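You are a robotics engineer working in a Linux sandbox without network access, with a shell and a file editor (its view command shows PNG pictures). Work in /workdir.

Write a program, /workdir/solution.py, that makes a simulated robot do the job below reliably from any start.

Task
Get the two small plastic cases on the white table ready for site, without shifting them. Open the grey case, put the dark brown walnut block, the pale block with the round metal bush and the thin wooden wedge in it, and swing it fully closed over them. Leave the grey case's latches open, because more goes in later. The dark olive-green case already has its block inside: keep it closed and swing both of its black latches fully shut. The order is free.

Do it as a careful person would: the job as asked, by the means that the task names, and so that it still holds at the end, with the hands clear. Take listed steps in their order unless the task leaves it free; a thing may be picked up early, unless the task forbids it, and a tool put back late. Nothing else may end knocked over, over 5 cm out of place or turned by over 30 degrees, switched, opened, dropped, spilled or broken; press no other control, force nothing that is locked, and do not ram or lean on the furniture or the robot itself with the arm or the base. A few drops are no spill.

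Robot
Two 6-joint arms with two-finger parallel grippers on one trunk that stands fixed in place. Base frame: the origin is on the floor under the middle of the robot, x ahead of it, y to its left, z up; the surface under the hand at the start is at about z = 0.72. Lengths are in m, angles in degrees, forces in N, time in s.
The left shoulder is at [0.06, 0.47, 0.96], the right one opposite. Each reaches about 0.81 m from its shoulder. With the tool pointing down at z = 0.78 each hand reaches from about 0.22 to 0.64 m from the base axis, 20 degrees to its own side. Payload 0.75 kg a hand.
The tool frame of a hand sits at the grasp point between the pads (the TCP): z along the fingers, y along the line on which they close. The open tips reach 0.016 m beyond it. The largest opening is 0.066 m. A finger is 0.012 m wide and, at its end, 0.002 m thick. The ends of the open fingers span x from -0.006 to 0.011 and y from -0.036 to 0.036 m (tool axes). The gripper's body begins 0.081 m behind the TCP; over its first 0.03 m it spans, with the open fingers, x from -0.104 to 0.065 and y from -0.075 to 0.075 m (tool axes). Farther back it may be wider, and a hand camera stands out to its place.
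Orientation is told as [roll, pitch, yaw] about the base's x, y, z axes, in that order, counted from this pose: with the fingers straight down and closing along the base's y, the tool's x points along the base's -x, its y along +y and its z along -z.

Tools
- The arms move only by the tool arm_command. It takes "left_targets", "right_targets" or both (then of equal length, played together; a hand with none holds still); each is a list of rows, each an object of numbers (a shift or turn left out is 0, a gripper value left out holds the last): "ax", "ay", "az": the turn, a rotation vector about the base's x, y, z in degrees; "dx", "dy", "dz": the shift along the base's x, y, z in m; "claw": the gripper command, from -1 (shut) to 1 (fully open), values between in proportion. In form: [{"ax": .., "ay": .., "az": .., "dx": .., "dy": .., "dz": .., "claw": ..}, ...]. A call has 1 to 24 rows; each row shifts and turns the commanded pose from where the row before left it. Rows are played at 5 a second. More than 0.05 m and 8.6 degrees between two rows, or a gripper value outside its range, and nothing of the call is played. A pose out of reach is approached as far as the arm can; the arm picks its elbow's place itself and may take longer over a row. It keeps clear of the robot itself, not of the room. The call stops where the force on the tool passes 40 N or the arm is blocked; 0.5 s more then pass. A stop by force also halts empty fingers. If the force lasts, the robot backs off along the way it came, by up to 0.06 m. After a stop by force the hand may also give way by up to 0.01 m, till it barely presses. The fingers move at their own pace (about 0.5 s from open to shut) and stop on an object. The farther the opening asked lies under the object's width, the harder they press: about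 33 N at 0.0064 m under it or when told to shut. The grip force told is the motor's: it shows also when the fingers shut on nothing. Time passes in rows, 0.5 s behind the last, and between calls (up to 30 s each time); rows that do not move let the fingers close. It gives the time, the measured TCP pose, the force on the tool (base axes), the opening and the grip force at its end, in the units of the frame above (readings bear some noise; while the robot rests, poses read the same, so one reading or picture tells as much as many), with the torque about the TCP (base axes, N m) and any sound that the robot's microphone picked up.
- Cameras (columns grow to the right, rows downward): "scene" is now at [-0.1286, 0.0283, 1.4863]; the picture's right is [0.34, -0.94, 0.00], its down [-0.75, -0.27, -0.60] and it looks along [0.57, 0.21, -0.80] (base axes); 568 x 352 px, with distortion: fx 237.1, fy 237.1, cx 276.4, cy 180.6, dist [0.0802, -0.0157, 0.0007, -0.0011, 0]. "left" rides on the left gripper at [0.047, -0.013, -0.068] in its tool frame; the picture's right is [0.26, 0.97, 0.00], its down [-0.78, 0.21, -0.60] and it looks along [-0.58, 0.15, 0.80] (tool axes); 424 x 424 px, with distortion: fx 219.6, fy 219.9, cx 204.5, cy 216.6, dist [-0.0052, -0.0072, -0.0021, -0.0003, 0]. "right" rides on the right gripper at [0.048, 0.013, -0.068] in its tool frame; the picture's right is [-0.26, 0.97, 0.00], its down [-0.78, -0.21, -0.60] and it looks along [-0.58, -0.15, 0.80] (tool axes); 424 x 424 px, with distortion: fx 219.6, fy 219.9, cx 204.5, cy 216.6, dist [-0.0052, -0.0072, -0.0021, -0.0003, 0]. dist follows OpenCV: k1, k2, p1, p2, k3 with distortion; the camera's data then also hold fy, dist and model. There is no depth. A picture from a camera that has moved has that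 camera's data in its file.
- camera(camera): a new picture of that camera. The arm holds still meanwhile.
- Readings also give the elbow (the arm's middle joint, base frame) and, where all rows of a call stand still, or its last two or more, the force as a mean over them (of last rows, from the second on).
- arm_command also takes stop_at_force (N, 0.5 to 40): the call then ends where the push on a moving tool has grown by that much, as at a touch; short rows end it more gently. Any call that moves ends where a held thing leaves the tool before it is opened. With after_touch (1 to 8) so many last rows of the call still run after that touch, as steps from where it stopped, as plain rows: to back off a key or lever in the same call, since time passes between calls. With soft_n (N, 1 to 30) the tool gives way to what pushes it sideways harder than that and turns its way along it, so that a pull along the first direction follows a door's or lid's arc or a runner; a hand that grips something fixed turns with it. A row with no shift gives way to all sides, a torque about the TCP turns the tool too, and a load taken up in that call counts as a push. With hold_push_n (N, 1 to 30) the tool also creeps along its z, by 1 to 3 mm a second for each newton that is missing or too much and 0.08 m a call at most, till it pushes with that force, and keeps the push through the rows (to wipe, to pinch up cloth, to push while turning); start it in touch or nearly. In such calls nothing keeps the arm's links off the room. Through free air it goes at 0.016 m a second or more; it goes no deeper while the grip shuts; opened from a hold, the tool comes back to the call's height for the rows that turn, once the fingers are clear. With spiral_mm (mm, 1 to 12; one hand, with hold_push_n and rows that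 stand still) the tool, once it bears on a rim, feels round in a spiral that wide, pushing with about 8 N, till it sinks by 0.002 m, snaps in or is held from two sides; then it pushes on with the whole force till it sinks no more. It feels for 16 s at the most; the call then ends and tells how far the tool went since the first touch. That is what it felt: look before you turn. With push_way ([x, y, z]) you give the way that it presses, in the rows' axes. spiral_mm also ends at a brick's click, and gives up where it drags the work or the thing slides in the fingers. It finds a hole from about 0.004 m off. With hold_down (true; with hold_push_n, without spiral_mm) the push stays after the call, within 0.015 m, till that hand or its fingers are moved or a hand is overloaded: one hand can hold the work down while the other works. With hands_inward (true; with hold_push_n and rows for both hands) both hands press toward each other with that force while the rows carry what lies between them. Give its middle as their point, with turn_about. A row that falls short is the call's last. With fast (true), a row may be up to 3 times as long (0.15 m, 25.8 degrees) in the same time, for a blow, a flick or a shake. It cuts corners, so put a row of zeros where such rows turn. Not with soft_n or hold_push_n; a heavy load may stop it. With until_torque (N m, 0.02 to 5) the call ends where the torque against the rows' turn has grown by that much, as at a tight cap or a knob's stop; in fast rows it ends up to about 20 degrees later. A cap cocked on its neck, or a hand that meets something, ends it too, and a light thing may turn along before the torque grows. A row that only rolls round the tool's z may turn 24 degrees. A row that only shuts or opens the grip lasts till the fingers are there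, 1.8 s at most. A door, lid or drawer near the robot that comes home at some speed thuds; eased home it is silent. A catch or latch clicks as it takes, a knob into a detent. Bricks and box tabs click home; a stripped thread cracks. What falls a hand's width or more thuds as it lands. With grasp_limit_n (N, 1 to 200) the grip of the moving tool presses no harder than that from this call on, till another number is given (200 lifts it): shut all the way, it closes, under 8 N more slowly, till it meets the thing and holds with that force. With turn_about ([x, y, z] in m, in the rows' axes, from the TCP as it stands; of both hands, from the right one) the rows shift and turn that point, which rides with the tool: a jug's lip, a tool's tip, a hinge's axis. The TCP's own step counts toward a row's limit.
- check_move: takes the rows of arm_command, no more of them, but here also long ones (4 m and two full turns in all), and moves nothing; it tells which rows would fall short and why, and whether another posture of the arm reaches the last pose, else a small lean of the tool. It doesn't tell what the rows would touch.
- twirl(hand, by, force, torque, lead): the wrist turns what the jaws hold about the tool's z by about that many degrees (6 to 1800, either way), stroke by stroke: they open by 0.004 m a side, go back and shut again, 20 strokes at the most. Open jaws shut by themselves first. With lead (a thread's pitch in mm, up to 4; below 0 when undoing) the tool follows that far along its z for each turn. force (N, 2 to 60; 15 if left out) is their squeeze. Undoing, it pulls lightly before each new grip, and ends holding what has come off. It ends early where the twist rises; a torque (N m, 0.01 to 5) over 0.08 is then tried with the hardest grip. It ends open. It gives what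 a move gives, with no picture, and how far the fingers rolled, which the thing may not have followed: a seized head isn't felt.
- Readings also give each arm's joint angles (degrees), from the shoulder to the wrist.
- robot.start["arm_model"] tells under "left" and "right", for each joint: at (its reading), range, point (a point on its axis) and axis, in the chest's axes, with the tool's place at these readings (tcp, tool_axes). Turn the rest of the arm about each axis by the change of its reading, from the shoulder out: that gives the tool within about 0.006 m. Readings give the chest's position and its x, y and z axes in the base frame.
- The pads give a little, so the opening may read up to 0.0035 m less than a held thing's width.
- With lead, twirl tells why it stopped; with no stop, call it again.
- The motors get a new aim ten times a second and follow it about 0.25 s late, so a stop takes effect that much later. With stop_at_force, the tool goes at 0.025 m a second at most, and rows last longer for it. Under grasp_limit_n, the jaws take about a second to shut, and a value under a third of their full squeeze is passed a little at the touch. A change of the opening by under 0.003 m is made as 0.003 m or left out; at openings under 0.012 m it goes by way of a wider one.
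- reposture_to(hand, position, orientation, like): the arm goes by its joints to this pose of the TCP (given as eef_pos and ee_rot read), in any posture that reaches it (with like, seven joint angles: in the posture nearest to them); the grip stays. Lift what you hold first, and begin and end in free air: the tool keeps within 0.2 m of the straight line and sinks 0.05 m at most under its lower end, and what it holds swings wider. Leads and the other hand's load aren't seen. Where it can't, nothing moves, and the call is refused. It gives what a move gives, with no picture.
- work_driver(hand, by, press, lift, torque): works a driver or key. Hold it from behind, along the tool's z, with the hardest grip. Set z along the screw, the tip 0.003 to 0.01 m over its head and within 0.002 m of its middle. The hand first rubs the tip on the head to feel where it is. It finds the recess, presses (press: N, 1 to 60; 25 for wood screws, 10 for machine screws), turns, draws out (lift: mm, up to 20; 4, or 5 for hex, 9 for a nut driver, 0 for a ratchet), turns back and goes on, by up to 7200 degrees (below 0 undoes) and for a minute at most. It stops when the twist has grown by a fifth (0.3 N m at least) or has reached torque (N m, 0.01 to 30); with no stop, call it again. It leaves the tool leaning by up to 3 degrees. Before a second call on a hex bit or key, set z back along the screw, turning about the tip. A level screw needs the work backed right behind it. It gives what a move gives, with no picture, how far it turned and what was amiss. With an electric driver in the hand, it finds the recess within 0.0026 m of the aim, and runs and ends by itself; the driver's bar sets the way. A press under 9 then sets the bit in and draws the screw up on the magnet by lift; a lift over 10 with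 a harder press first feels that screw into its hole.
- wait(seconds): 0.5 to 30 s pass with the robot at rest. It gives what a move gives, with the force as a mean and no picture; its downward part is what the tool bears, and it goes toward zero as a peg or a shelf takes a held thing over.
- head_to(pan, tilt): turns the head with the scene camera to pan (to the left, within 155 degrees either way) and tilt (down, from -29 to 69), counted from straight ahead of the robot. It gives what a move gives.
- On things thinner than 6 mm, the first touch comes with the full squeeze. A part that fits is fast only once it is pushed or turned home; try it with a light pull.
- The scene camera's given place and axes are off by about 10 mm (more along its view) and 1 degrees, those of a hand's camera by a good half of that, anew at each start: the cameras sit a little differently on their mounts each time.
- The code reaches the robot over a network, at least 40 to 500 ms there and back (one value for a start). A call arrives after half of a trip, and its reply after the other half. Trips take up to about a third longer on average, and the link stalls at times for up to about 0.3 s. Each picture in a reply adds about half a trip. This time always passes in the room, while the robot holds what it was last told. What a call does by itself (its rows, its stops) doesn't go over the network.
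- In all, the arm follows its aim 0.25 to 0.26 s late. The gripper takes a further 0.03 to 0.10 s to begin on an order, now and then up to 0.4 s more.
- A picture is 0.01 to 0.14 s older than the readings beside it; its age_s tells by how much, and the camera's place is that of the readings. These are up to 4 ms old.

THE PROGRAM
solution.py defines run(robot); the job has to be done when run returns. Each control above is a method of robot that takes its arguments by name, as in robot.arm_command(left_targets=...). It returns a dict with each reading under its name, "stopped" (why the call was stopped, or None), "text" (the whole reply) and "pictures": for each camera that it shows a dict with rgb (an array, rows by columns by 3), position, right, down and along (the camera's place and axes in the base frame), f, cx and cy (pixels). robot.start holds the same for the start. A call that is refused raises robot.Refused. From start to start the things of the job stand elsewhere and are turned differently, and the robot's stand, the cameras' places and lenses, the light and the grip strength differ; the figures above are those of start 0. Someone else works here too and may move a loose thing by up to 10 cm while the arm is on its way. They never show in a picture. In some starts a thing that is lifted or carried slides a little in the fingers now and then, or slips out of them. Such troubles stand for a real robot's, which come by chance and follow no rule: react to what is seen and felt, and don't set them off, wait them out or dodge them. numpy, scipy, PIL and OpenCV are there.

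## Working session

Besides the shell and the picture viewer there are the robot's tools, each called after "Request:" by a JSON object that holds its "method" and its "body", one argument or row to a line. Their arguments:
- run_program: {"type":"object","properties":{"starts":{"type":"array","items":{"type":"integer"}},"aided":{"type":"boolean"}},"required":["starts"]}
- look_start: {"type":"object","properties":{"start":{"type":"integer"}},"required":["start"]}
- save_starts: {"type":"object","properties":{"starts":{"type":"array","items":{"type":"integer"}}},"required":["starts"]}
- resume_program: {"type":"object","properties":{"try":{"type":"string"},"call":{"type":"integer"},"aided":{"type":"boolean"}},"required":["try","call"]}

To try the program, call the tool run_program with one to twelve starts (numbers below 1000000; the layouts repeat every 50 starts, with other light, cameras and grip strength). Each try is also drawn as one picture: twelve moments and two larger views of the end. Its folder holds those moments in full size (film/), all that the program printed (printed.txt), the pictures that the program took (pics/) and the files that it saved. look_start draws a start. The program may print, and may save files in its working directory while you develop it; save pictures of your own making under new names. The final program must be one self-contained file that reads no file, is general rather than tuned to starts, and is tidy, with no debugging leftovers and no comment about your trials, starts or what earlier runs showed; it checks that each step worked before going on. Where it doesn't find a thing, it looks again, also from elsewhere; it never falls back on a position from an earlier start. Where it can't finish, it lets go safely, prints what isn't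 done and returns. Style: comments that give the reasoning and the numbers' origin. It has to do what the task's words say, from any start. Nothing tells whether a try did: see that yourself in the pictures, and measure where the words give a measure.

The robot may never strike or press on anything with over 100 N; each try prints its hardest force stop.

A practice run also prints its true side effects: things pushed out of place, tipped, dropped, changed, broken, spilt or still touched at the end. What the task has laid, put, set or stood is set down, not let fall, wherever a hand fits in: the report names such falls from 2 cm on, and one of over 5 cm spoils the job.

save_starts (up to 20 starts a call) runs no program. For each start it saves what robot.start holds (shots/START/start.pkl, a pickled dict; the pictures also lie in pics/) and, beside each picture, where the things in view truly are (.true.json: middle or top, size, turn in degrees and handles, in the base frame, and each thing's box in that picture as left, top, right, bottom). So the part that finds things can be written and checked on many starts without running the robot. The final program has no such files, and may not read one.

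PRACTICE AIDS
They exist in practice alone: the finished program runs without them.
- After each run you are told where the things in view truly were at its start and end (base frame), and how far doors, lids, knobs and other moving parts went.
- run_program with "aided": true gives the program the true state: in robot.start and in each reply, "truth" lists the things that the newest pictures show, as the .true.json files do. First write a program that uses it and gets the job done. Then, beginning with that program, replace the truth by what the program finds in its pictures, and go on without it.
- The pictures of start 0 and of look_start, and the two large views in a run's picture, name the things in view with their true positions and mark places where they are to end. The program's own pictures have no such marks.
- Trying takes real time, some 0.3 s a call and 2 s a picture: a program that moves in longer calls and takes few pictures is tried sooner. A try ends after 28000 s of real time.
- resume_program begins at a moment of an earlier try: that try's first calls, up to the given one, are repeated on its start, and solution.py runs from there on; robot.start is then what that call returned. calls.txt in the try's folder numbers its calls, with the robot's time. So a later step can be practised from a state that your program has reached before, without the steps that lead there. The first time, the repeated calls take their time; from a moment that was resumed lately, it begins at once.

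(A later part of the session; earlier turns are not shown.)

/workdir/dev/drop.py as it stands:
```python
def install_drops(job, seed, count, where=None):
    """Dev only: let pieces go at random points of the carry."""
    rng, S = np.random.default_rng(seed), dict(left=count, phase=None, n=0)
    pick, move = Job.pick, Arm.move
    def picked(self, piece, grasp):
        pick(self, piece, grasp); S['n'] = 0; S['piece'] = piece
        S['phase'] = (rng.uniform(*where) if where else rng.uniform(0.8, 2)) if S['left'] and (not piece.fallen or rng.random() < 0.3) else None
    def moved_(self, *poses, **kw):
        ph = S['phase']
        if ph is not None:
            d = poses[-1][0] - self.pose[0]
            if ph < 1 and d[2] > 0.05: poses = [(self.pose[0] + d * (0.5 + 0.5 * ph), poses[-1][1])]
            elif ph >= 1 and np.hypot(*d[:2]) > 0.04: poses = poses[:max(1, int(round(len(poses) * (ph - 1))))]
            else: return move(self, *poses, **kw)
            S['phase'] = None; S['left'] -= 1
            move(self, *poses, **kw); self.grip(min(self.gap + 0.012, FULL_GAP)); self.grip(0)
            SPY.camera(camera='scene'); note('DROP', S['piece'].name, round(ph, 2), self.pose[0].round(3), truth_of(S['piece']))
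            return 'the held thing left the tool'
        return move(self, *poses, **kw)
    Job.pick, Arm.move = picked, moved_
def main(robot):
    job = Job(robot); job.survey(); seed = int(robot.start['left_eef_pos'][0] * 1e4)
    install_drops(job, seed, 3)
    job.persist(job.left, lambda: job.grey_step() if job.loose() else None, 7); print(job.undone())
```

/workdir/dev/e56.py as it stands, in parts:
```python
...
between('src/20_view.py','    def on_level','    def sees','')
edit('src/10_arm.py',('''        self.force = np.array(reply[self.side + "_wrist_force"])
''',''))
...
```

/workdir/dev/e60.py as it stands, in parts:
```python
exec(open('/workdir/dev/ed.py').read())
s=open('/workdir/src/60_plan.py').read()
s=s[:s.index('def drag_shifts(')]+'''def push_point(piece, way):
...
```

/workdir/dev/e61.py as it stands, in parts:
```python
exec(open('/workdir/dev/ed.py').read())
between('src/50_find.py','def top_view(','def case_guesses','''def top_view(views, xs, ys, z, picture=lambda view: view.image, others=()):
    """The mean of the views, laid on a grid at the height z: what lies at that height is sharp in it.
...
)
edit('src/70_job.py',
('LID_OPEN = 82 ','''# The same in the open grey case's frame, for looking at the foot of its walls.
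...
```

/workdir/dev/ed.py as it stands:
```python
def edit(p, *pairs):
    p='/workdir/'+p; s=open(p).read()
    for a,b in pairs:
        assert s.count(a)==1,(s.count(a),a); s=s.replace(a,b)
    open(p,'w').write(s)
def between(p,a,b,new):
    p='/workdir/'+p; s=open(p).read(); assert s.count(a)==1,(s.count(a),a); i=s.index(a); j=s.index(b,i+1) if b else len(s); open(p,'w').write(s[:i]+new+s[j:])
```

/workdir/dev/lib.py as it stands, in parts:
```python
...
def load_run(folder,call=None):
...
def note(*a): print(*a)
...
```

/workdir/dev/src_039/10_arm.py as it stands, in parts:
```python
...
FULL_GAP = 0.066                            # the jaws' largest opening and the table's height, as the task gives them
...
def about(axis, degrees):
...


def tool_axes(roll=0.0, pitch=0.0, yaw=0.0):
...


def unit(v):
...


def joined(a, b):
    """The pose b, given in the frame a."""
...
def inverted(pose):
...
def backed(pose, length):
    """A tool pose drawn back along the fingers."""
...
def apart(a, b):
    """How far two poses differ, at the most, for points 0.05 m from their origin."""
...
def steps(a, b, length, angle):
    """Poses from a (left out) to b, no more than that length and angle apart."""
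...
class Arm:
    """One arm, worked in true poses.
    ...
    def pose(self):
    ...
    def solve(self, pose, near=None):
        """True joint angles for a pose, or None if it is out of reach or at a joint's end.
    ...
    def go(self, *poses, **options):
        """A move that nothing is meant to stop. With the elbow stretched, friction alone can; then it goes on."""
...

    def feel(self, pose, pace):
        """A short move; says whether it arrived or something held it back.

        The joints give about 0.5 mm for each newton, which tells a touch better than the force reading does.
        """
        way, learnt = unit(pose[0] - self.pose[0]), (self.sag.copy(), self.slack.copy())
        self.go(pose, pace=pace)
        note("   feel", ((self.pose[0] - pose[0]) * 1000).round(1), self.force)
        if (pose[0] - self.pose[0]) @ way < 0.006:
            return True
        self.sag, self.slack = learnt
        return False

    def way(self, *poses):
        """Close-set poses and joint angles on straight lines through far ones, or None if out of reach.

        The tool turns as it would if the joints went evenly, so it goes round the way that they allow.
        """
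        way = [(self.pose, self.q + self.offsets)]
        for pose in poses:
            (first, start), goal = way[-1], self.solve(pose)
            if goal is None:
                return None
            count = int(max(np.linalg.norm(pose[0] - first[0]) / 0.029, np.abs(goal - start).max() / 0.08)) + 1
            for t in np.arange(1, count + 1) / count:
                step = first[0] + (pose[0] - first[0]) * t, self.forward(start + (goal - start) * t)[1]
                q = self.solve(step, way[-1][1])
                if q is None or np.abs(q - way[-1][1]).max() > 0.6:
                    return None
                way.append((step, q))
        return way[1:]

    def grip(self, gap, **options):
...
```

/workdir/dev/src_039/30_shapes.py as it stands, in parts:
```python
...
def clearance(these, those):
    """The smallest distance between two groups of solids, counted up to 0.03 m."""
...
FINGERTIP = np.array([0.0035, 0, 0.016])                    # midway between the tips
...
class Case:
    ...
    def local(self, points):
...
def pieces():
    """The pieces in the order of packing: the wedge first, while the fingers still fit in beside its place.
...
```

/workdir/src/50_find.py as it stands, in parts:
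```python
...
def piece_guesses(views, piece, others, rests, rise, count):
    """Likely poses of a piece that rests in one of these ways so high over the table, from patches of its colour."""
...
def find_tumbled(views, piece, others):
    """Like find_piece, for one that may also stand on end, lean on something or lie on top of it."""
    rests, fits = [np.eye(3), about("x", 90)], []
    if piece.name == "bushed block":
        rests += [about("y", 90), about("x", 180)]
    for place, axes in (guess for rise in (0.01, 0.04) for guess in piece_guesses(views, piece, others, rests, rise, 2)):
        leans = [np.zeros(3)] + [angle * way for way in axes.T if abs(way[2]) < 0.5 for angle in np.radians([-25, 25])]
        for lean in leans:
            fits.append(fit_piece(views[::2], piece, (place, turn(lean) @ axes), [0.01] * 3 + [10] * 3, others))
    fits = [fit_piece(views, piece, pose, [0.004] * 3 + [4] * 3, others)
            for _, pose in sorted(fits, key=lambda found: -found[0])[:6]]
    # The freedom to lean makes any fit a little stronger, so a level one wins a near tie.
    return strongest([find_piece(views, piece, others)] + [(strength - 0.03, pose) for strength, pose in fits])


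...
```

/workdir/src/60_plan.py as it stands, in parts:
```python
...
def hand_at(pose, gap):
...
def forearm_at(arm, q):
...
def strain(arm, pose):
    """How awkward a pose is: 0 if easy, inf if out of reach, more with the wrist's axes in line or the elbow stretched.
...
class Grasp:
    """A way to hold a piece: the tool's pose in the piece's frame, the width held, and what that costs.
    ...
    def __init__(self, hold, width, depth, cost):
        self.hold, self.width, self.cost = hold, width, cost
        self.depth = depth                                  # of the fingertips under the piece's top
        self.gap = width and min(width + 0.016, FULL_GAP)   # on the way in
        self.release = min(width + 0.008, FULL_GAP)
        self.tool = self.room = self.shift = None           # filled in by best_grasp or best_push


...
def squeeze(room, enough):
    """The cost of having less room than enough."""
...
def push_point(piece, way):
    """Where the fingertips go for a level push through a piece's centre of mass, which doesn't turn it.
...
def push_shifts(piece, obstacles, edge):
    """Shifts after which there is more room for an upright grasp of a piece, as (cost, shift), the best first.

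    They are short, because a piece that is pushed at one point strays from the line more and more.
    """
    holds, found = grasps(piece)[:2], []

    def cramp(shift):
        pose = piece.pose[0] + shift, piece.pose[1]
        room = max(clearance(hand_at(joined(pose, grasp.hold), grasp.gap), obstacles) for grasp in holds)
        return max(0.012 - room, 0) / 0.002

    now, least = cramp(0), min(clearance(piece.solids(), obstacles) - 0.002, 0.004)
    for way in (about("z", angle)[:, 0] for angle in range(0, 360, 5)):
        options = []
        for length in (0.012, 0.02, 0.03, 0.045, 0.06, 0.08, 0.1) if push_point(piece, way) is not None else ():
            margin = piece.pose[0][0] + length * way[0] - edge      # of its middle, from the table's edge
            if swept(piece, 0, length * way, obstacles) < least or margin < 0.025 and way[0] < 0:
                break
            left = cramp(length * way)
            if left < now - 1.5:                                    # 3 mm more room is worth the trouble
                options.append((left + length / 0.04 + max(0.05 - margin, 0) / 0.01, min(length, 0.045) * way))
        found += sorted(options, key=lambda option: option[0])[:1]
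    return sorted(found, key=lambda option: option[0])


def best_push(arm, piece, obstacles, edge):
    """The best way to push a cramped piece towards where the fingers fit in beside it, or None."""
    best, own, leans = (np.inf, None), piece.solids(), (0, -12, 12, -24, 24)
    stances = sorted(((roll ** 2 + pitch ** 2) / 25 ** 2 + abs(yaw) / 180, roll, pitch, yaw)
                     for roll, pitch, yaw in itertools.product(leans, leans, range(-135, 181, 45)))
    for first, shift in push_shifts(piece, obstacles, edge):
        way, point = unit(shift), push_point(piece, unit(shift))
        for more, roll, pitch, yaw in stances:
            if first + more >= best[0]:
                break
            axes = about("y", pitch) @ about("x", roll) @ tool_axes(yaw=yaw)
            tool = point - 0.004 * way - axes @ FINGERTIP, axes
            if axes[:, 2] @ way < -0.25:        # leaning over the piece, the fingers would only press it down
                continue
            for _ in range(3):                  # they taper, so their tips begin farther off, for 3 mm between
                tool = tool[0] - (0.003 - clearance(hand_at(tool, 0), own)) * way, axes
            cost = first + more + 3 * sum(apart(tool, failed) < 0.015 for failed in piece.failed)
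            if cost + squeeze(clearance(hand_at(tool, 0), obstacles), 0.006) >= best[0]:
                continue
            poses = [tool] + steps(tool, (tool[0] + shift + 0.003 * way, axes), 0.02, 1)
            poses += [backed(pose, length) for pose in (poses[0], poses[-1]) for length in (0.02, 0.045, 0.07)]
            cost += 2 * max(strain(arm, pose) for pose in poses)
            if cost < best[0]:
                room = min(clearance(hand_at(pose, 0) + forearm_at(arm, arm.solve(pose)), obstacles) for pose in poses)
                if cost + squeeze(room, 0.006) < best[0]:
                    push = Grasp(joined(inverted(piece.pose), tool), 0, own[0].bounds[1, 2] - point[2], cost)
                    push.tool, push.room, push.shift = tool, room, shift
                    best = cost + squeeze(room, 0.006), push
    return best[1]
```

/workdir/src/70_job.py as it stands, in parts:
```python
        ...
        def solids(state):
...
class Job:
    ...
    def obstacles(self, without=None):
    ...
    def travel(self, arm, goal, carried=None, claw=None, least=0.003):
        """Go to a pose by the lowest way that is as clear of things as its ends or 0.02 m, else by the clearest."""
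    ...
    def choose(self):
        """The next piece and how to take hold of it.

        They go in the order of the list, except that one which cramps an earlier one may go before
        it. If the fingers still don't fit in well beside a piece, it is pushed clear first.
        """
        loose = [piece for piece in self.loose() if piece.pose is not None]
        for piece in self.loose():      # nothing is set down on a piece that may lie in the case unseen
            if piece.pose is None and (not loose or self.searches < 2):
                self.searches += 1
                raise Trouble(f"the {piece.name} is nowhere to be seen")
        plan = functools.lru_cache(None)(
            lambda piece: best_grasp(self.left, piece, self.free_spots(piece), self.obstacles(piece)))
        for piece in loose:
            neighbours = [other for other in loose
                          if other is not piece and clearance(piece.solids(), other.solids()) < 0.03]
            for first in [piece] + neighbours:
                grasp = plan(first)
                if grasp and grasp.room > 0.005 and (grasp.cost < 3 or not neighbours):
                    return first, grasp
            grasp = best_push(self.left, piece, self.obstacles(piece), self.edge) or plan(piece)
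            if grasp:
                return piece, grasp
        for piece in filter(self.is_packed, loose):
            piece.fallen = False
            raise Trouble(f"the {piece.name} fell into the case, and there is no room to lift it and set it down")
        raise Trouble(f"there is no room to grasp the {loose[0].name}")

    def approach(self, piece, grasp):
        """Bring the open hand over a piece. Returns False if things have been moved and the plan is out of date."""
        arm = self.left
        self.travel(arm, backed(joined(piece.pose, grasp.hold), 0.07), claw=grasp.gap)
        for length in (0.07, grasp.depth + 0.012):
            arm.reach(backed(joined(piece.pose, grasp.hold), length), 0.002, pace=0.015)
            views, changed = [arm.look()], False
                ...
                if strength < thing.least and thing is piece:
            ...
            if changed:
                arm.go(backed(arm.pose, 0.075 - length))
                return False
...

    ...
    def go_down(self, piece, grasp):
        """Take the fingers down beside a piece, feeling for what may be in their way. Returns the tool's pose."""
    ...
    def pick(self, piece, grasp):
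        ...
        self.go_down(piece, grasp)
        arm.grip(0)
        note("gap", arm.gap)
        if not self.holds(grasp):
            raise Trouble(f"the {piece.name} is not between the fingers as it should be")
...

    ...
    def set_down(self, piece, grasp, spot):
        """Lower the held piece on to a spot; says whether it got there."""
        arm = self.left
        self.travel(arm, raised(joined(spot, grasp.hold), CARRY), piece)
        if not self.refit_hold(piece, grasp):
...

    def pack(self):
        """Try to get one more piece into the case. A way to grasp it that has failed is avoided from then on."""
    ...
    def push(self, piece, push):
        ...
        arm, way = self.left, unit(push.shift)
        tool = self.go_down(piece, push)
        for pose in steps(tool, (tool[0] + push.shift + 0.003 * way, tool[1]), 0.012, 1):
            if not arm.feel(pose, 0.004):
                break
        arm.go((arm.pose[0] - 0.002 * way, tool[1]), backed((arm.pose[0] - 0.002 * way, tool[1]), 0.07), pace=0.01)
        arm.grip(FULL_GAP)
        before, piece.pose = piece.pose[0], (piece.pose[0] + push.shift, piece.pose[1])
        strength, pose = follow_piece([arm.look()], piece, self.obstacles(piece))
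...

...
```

View /workdir/runs/045_start105/film.png

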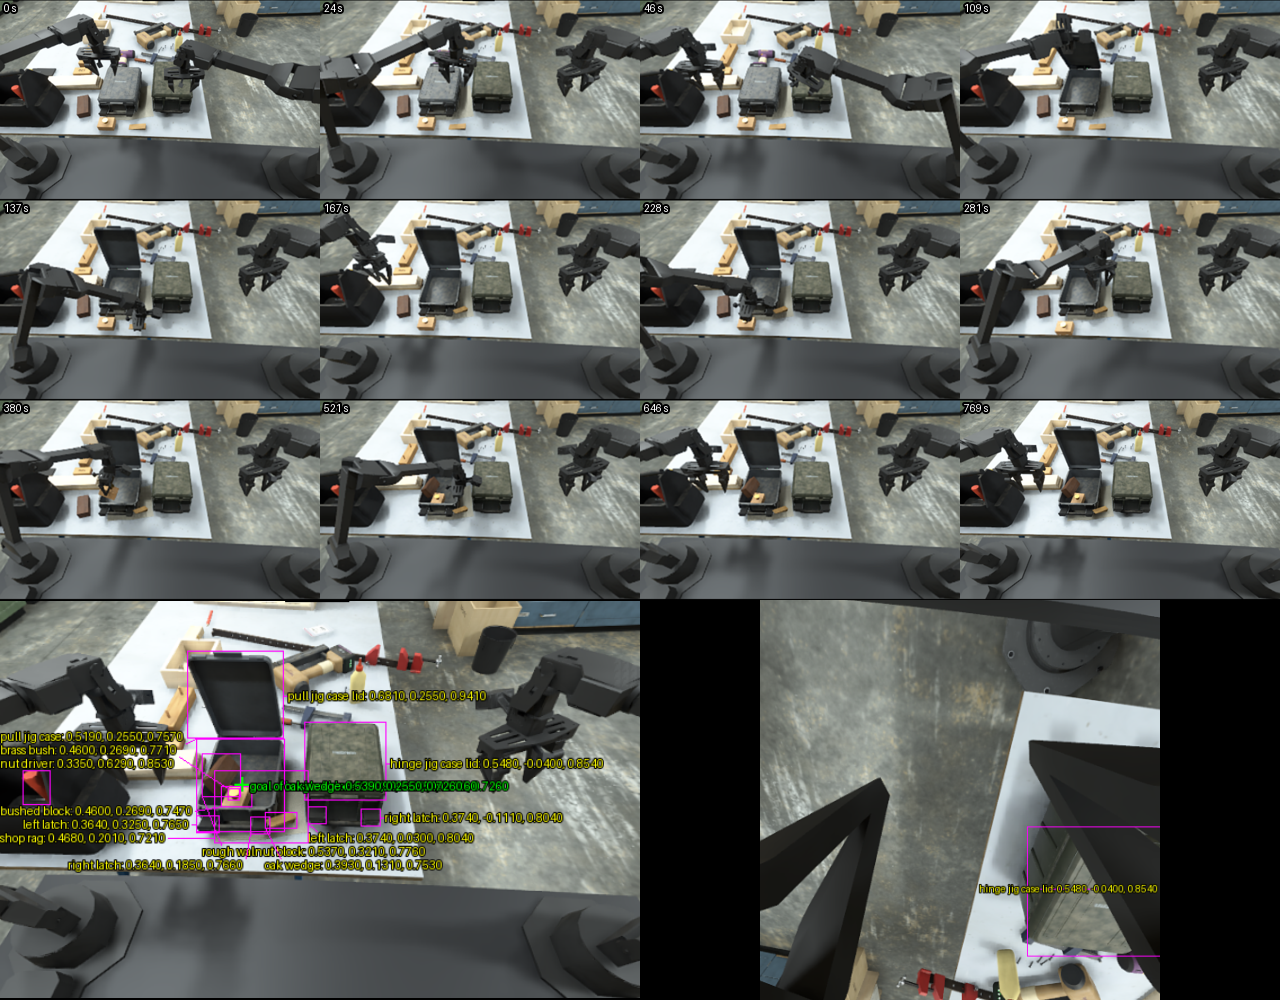

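```bash
cd /workdir && cat > dev/e62.py <<'EOF'
exec(open('/workdir/dev/ed.py').read())
between('src/10_arm.py','    def feel(self','    def way(self','''    def feel(self, pose, pace):
        """A short move; says whether it arrived or something held it back.

        The joints give about 0.5 mm for each newton, so a touch shows as a lag and a force together.
        Either alone may be friction.
        """
        way, learnt = unit(pose[0] - self.pose[0]), (self.sag.copy(), self.slack.copy())
        for _ in range(3):
            self.go(pose, pace=pace)
            note("   feel", ((self.pose[0] - pose[0]) * 1000).round(1), self.force)
            if (pose[0] - self.pose[0]) @ way < 0.006:
                return True
            if way @ self.reply[self.side + "_wrist_force"] < -7:
                break
        self.sag, self.slack = learnt
        return False

''')
edit('src/50_find.py',
('''    for place, axes in (guess for rise in (0.01, 0.04) for guess in piece_guesses(views, piece, others, rests, rise, 2)):
''','''    rises = (0.01, 0.04, 0.074)         # on the table or the case's floor, on a block, on the rim
    for place, axes in (guess for rise in rises for guess in piece_guesses(views, piece, others, rests, rise, 2)):
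'''))
edit('src/60_plan.py',
('''        self.gap = width and min(width + 0.016, FULL_GAP)   # on the way in
''','''        self.gap = min(width + 0.016, FULL_GAP) if width else 0.05      # on the way in, and for the pictures,
        self.looks = (0.07, depth + 0.012) if width else (0.09,)        # which are taken from so far back
'''),
('''            if left < now - 1.5:                                    # 3 mm more room is worth the trouble
''','''            if left < min(now - 1.5, 6):                            # the fingers fit in, with 3 mm more than now
'''),
('''            if axes[:, 2] @ way < -0.25:        # leaning over the piece, the fingers would only press it down
                continue
''',''),
('''            for _ in range(3):                  # they taper, so their tips begin farther off, for 3 mm between
''','''            for _ in range(4):                  # the fingers taper, so their tips begin farther off, for 3 mm between
'''),
('''                room = min(clearance(hand_at(pose, 0) + forearm_at(arm, arm.solve(pose)), obstacles) for pose in poses)
                if cost + squeeze(room, 0.006) < best[0]:
                    push = Grasp(joined(inverted(piece.pose), tool), 0, own[0].bounds[1, 2] - point[2], cost)
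''','''                push = Grasp(joined(inverted(piece.pose), tool), 0, own[0].bounds[1, 2] - point[2], cost)
                room = min(clearance(hand_at(pose, 0) + forearm_at(arm, arm.solve(pose)), obstacles) for pose in poses)
                room = min(room, clearance(hand_at(backed(tool, push.looks[0]), push.gap), obstacles + own) - 0.003)
                if cost + squeeze(room, 0.006) < best[0]:
'''),
('for length in (0.02, 0.045, 0.07)]\n            cost += 2','for length in (0.02, 0.045, 0.09)]\n            cost += 2'),
('leans = (np.inf, None), piece.solids(), (0, -12, 12, -24, 24)','leans = (np.inf, None), piece.solids(), (0, -13, 13, -26, 26)'),
)
edit('src/70_job.py',
('''        self.travel(arm, backed(joined(piece.pose, grasp.hold), 0.07), claw=grasp.gap)
        for length in (0.07, grasp.depth + 0.012):
''','''        self.travel(arm, backed(joined(piece.pose, grasp.hold), grasp.looks[0]), claw=grasp.gap)
        for length in grasp.looks:
'''),
('arm.go(backed(arm.pose, 0.075 - length))','arm.go(backed(arm.pose, grasp.looks[0] + 0.005 - length))'),
('''        tool = self.go_down(piece, push)
''','''        arm.grip(0)
        tool = self.go_down(piece, push)
'''),
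('''        arm.go((arm.pose[0] - 0.002 * way, tool[1]), backed((arm.pose[0] - 0.002 * way, tool[1]), 0.07), pace=0.01)
        arm.grip(FULL_GAP)
''','''        end = arm.pose[0] - 0.002 * way, tool[1]
        arm.go(end, backed(end, push.looks[0]), pace=0.01)
        arm.grip(push.gap)
'''),
('if grasp and grasp.room > 0.005 and','if grasp and grasp.room > 0.0035 and'),
('''        """Lower the held piece on to a spot; says whether it got there."""
        arm = self.left
''','''        """Carry the held piece to a spot and lower it there; says whether it got there.

        Turning is the slow part, so that is done first, and the piece is over the rim only briefly.
        """
        arm = self.left
        turned = joined((piece.pose[0], spot[1]), grasp.hold)
        if strain(arm, turned) < 2 and clearance(hand_at(turned, arm.gap), self.obstacles(piece)) > 0.02:
            self.travel(arm, turned, piece)
            piece.pose = joined(arm.pose, inverted(grasp.hold))
'''),
)
EOF
python3 dev/e62.py; cd dev; python3 t62.py | sed 's/np.float64//g' | grep -v "^   \[((" | cut -c1-200
```

```text
== 045_start102 205
wedge [-0.255 -0.087  0.009] free 364 clear 0.6 axes [[0.83, 0.56, -0.02], [-0.56, 0.83, -0.03], [-0.0, 0.03, 1.0]]
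   [(1.1, [37.0, 26.0, 0.0]), (1.1, [34.0, 29.0, 0.0]), (1.1, [32.0, 32.0, 0.0]), ((1.5), [29.0, 34.0, 0.0]), (1.5, [41.0, 19.0, 0.0]), (1.5, [39.0, 22.0, 0.0]), (1.5, [26.0, 37.0, 0.0]), ((1.5), [23.
   push (1.3954, (0.0030935675431772447), array([0.03686184, 0.02581094, 0.        ]))
== 045_start102 226
wedge [-0.196 -0.058 -0.062] free 364 clear 15.4 axes [[0.99, 0.11, 0.0], [-0.11, 0.99, -0.0], [-0.0, 0.0, 1.0]]
   [(0.8, [15.0, 26.0, 0.0]), (0.8, [13.0, 27.0, 0.0]), (0.8, [10.0, 28.0, 0.0]), (0.8, [8.0, 29.0, 0.0]), (0.8, [5.0, 30.0, 0.0]), (0.8, [3.0, 30.0, 0.0]), (0.8, [0.0, 30.0, 0.0]), (0.8, [-3.0, 30.0,
   push ((5.403391725944473), (0.0022339346384330633), array([-0.00261467,  0.02988584,  0.        ]))
== 045_start102 246
wedge [-0.199 -0.065 -0.063] free 364 clear 11.1 axes [[1.0, 0.07, -0.0], [-0.07, 1.0, -0.0], [0.0, 0.0, 1.0]]
   [(1.1, [26.0, 37.0, 0.0]), (1.1, [23.0, 39.0, 0.0]), (1.1, [19.0, 41.0, 0.0]), (1.1, [15.0, 42.0, 0.0]), (1.1, [12.0, 43.0, 0.0]), (1.1, [8.0, 44.0, 0.0]), (1.1, [4.0, 45.0, 0.0]), (1.1, [0.0, 45.0
   push None
== 045_start105 101
wedge [-0.29  -0.124 -0.041] free 364 clear 0.7 axes [[-0.59, -0.72, 0.37], [0.58, -0.69, -0.42], [0.56, -0.03, 0.83]]
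   []
   push None
== 045_start105 217
wedge [-0.289 -0.124 -0.041] free 300 clear -1.4 axes [[-0.58, -0.77, 0.27], [0.61, -0.63, -0.48], [0.54, -0.12, 0.84]]
   []
   push None
walnut block [-0.145  0.066 -0.02 ] free 130 clear -5.4 axes [[0.97, 0.25, 0.01], [-0.12, 0.5, -0.86], [-0.21, 0.83, 0.51]]
   []
   push None
```

```bash
cd /workdir && cat > dev/e63.py <<'EOF'
exec(open('/workdir/dev/ed.py').read())
edit('src/60_plan.py',('(0, -13, 13, -26, 26)','(0, -11, 11, -22, 22)'),
('''            for _ in range(4):                  # the fingers taper, so their tips begin farther off, for 3 mm between
                tool = tool[0] - (0.003 - clearance(hand_at(tool, 0), own)) * way, axes
''','''            for _ in range(4):                  # the fingers taper, so their tips begin farther off
                tool = tool[0] - (0.0015 - clearance(hand_at(tool, 0), own)) * way, axes
'''),
('(tool[0] + shift + 0.003 * way, axes), 0.02, 1)','(tool[0] + shift, axes), 0.02, 1)'))
edit('src/70_job.py',('(tool[0] + push.shift + 0.003 * way, tool[1])','(tool[0] + push.shift, tool[1])'))
EOF
python3 dev/e63.py; cd dev; cat > t63.py <<'EOF'
from t62 import *
job,V=load_run('045_start102',246); p=job.pieces[0]; obs=job.obstacles(p); own=p.solids(); arm=job.left
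leans=(0,-11,11,-22,22)
for first,shift in push_shifts(p,obs,job.edge):
    way=unit(shift); point=push_point(p,way); o=[]
    for roll,pitch,yaw in itertools.product(leans,leans,range(-135,181,45)):
        axes = about("y", pitch) @ about("x", roll) @ tool_axes(yaw=yaw)
        tool = point - 0.004 * way - axes @ FINGERTIP, axes
        for _ in range(4): tool = tool[0] - (0.0015 - clearance(hand_at(tool, 0), own)) * way, axes
        r=[round(1000*clearance([s],obs),1) for s in hand_at(tool,0)]
        o.append((min(r),r,roll,pitch,yaw,round(strain(arm,tool),1)))
    print(round(first,1),(shift*1000).round(),job.grey.local(point).round(3),max(o))
print(best_push(arm,p,obs,job.edge))
EOF
python3 t63.py | sed 's/np.float64//g'
```

```text
1.1 [26. 37.  0.] [-0.224 -0.078 -0.069] ((-2.5), [(-0.6), (-2.5), (22.5), (5.6), (17.8), 30.0], -22, 11, 0, (0.5))
1.1 [23. 39.  0.] [-0.222 -0.079 -0.069] ((-2.5), [(-0.7), (-2.5), (22.5), (5.6), (17.8), 30.0], -22, 11, 0, (0.6))
1.1 [19. 41.  0.] [-0.221 -0.079 -0.069] ((-2.1), [(-2.1), (-0.2), (22.9), (6.6), (21.0), 30.0], -22, 11, 180, (0.5))
1.1 [15. 42.  0.] [-0.219 -0.079 -0.069] ((-2.1), [(-0.2), (-2.1), (22.5), (6.6), (17.8), 30.0], -22, 11, 0, (0.9))
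1.1 [12. 43.  0.] [-0.218 -0.079 -0.069] ((-2.0), [(-2.0), (-0.1), (23.1), (6.3), (21.3), 30.0], -22, 11, 180, (0.7))
1.1 [ 8. 44.  0.] [-0.216 -0.079 -0.069] ((-1.7), [(-1.7), (0.1), (20.4), (17.2), (15.7), (29.6)], -22, 0, 180, (0.0))
1.1 [ 4. 45.  0.] [-0.215 -0.079 -0.069] ((-1.6), [(-1.6), (0.2), (23.4), (6.9), (21.5), 30.0], -22, 11, 180, (0.9))
1.1 [ 0. 45.  0.] [-0.214 -0.079 -0.069] ((-1.1), [(-1.1), (0.7), (23.8), (6.6), (21.5), 30.0], -22, 11, 180, (1.0))
1.1 [-4. 45.  0.] [-0.213 -0.079 -0.069] ((-0.9), [(0.9), (-0.9), (26.7), (-0.9), 30.0, (29.6)], -22, 0, 0, (0.2))
1.1 [-8. 44.  0.] [-0.211 -0.079 -0.069] ((-0.7), [(1.2), (-0.7), (22.5), (12.6), (17.8), 30.0], -22, 11, 0, (1.8))
1.1 [-12.  43.   0.] [-0.21  -0.079 -0.069] ((-0.5), [(-0.5), (1.3), (23.8), (6.8), (23.1), 30.0], -22, 11, 180, (1.5))
1.1 [-15.  42.   0.] [-0.208 -0.079 -0.069] ((-0.1), [(1.7), (-0.1), (22.5), (17.8), (17.8), 30.0], -22, 11, 0, inf)
1.2 [-19.  41.   0.] [-0.207 -0.079 -0.069] ((0.1), [(2.0), (0.1), (26.7), (8.3), 30.0, 30.0], -22, 0, 0, (0.3))
2.5 [42. 15.  0.] [-0.245 -0.076 -0.069] ((0.2), [(0.2), (0.3), (6.1), (1.0), (19.6), (26.6)], -11, 22, 90, (1.6))
5.0 [43. 12.  0.] [-0.245 -0.073 -0.069] ((1.8), [(4.9), (5.1), (10.4), (1.8), (19.1), (26.5)], -11, 22, 90, (1.4))
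None
```

```bash
cd /workdir && cat > dev/e64.py <<'EOF'
exec(open('/workdir/dev/ed.py').read())
s=open('/workdir/src/60_plan.py').read()
i=s.index('def best_push(')
s=s[:i]+'''def best_push(arm, piece, obstacles, edge):
    """The best way to push a cramped piece towards where the fingers fit in beside it, or None.

    The fingers may lean by as much as they taper, which lets them down along a wall; as a last
    resort they may brush it.
    """
    best, own, leans = (np.inf, None), piece.solids(), (0, -11, 11, -22, 22)
    stances = sorted(((roll ** 2 + pitch ** 2) / 25 ** 2 + abs(yaw) / 180, roll, pitch, yaw)
                     for roll, pitch, yaw in itertools.product(leans, leans, range(-135, 181, 45)))
    for first, shift in push_shifts(piece, obstacles, edge):
        way, point = unit(shift), push_point(piece, unit(shift))
        for more, roll, pitch, yaw in stances:
            if first + more >= best[0]:
                break
            axes = tool_axes(roll, pitch) @ about("z", -yaw)
            tool = point - 0.004 * way - axes @ FINGERTIP, axes
            for _ in range(4):                  # back from the piece, till the fingers' flank is clear of it
                tool = tool[0] - (0.0015 - clearance(hand_at(tool, 0), own)) * way, axes
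            cost = first + more + 3 * sum(apart(tool, failed) < 0.015 for failed in piece.failed)
            if cost + squeeze(clearance(hand_at(tool, 0), obstacles) + 0.002, 0.008) >= best[0]:
                continue
            push = Grasp(joined(inverted(piece.pose), tool), 0, own[0].bounds[1, 2] - point[2], cost)
            poses = [tool] + steps(tool, (tool[0] + shift, axes), 0.02, 1)
            poses += [backed(pose, length) for pose in (poses[0], poses[-1]) for length in (0.02, 0.045, *push.looks)]
            cost += 2 * max(strain(arm, pose) for pose in poses)
            if cost < best[0] and clearance(hand_at(backed(tool, *push.looks), push.gap), obstacles + own) > 0.005:
                room = min(clearance(hand_at(pose, 0) + forearm_at(arm, arm.solve(pose)), obstacles) for pose in poses)
                push.tool, push.room, push.shift = tool, room, shift
                best = min(best, (cost + squeeze(room + 0.002, 0.008), push), key=lambda option: option[0])
    return best[1]
'''
open('/workdir/src/60_plan.py','w').write(s)
edit('dev/drop.py',("    Job.pick, Arm.move = picked, moved_","    pack = Job.pack\n    def packed(self):\n        S['phase'] = None; pack(self)\n    Job.pick, Arm.move, Job.pack = picked, moved_, packed"),
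("install_drops(job, seed, 3)","install_drops(job, seed, 3, (1.3, 2.0))"),("else None, 7)","else None, 6)"))
EOF
python3 dev/e64.py; cd dev; python3 t62.py | sed 's/np.float64//g' | grep "==\|push" | cut -c1-200; cd ..; python3 dev/build.py dev/spy.py dev/drop.py
```

```text
== 045_start102 205
   push (1.3186, (0.0031618516611119363), array([0.03686184, 0.02581094, 0.        ]))
== 045_start102 226
   push (2.5244, (0.0063218601450980155), array([0.015     , 0.02598076, 0.        ]))
== 045_start102 246
   push ((3.0201925895124977), (0.0001268652849718832), array([-0.01901782,  0.04078385,  0.        ]))
== 045_start105 101
   push None
== 045_start105 217
   push None
   push None
```

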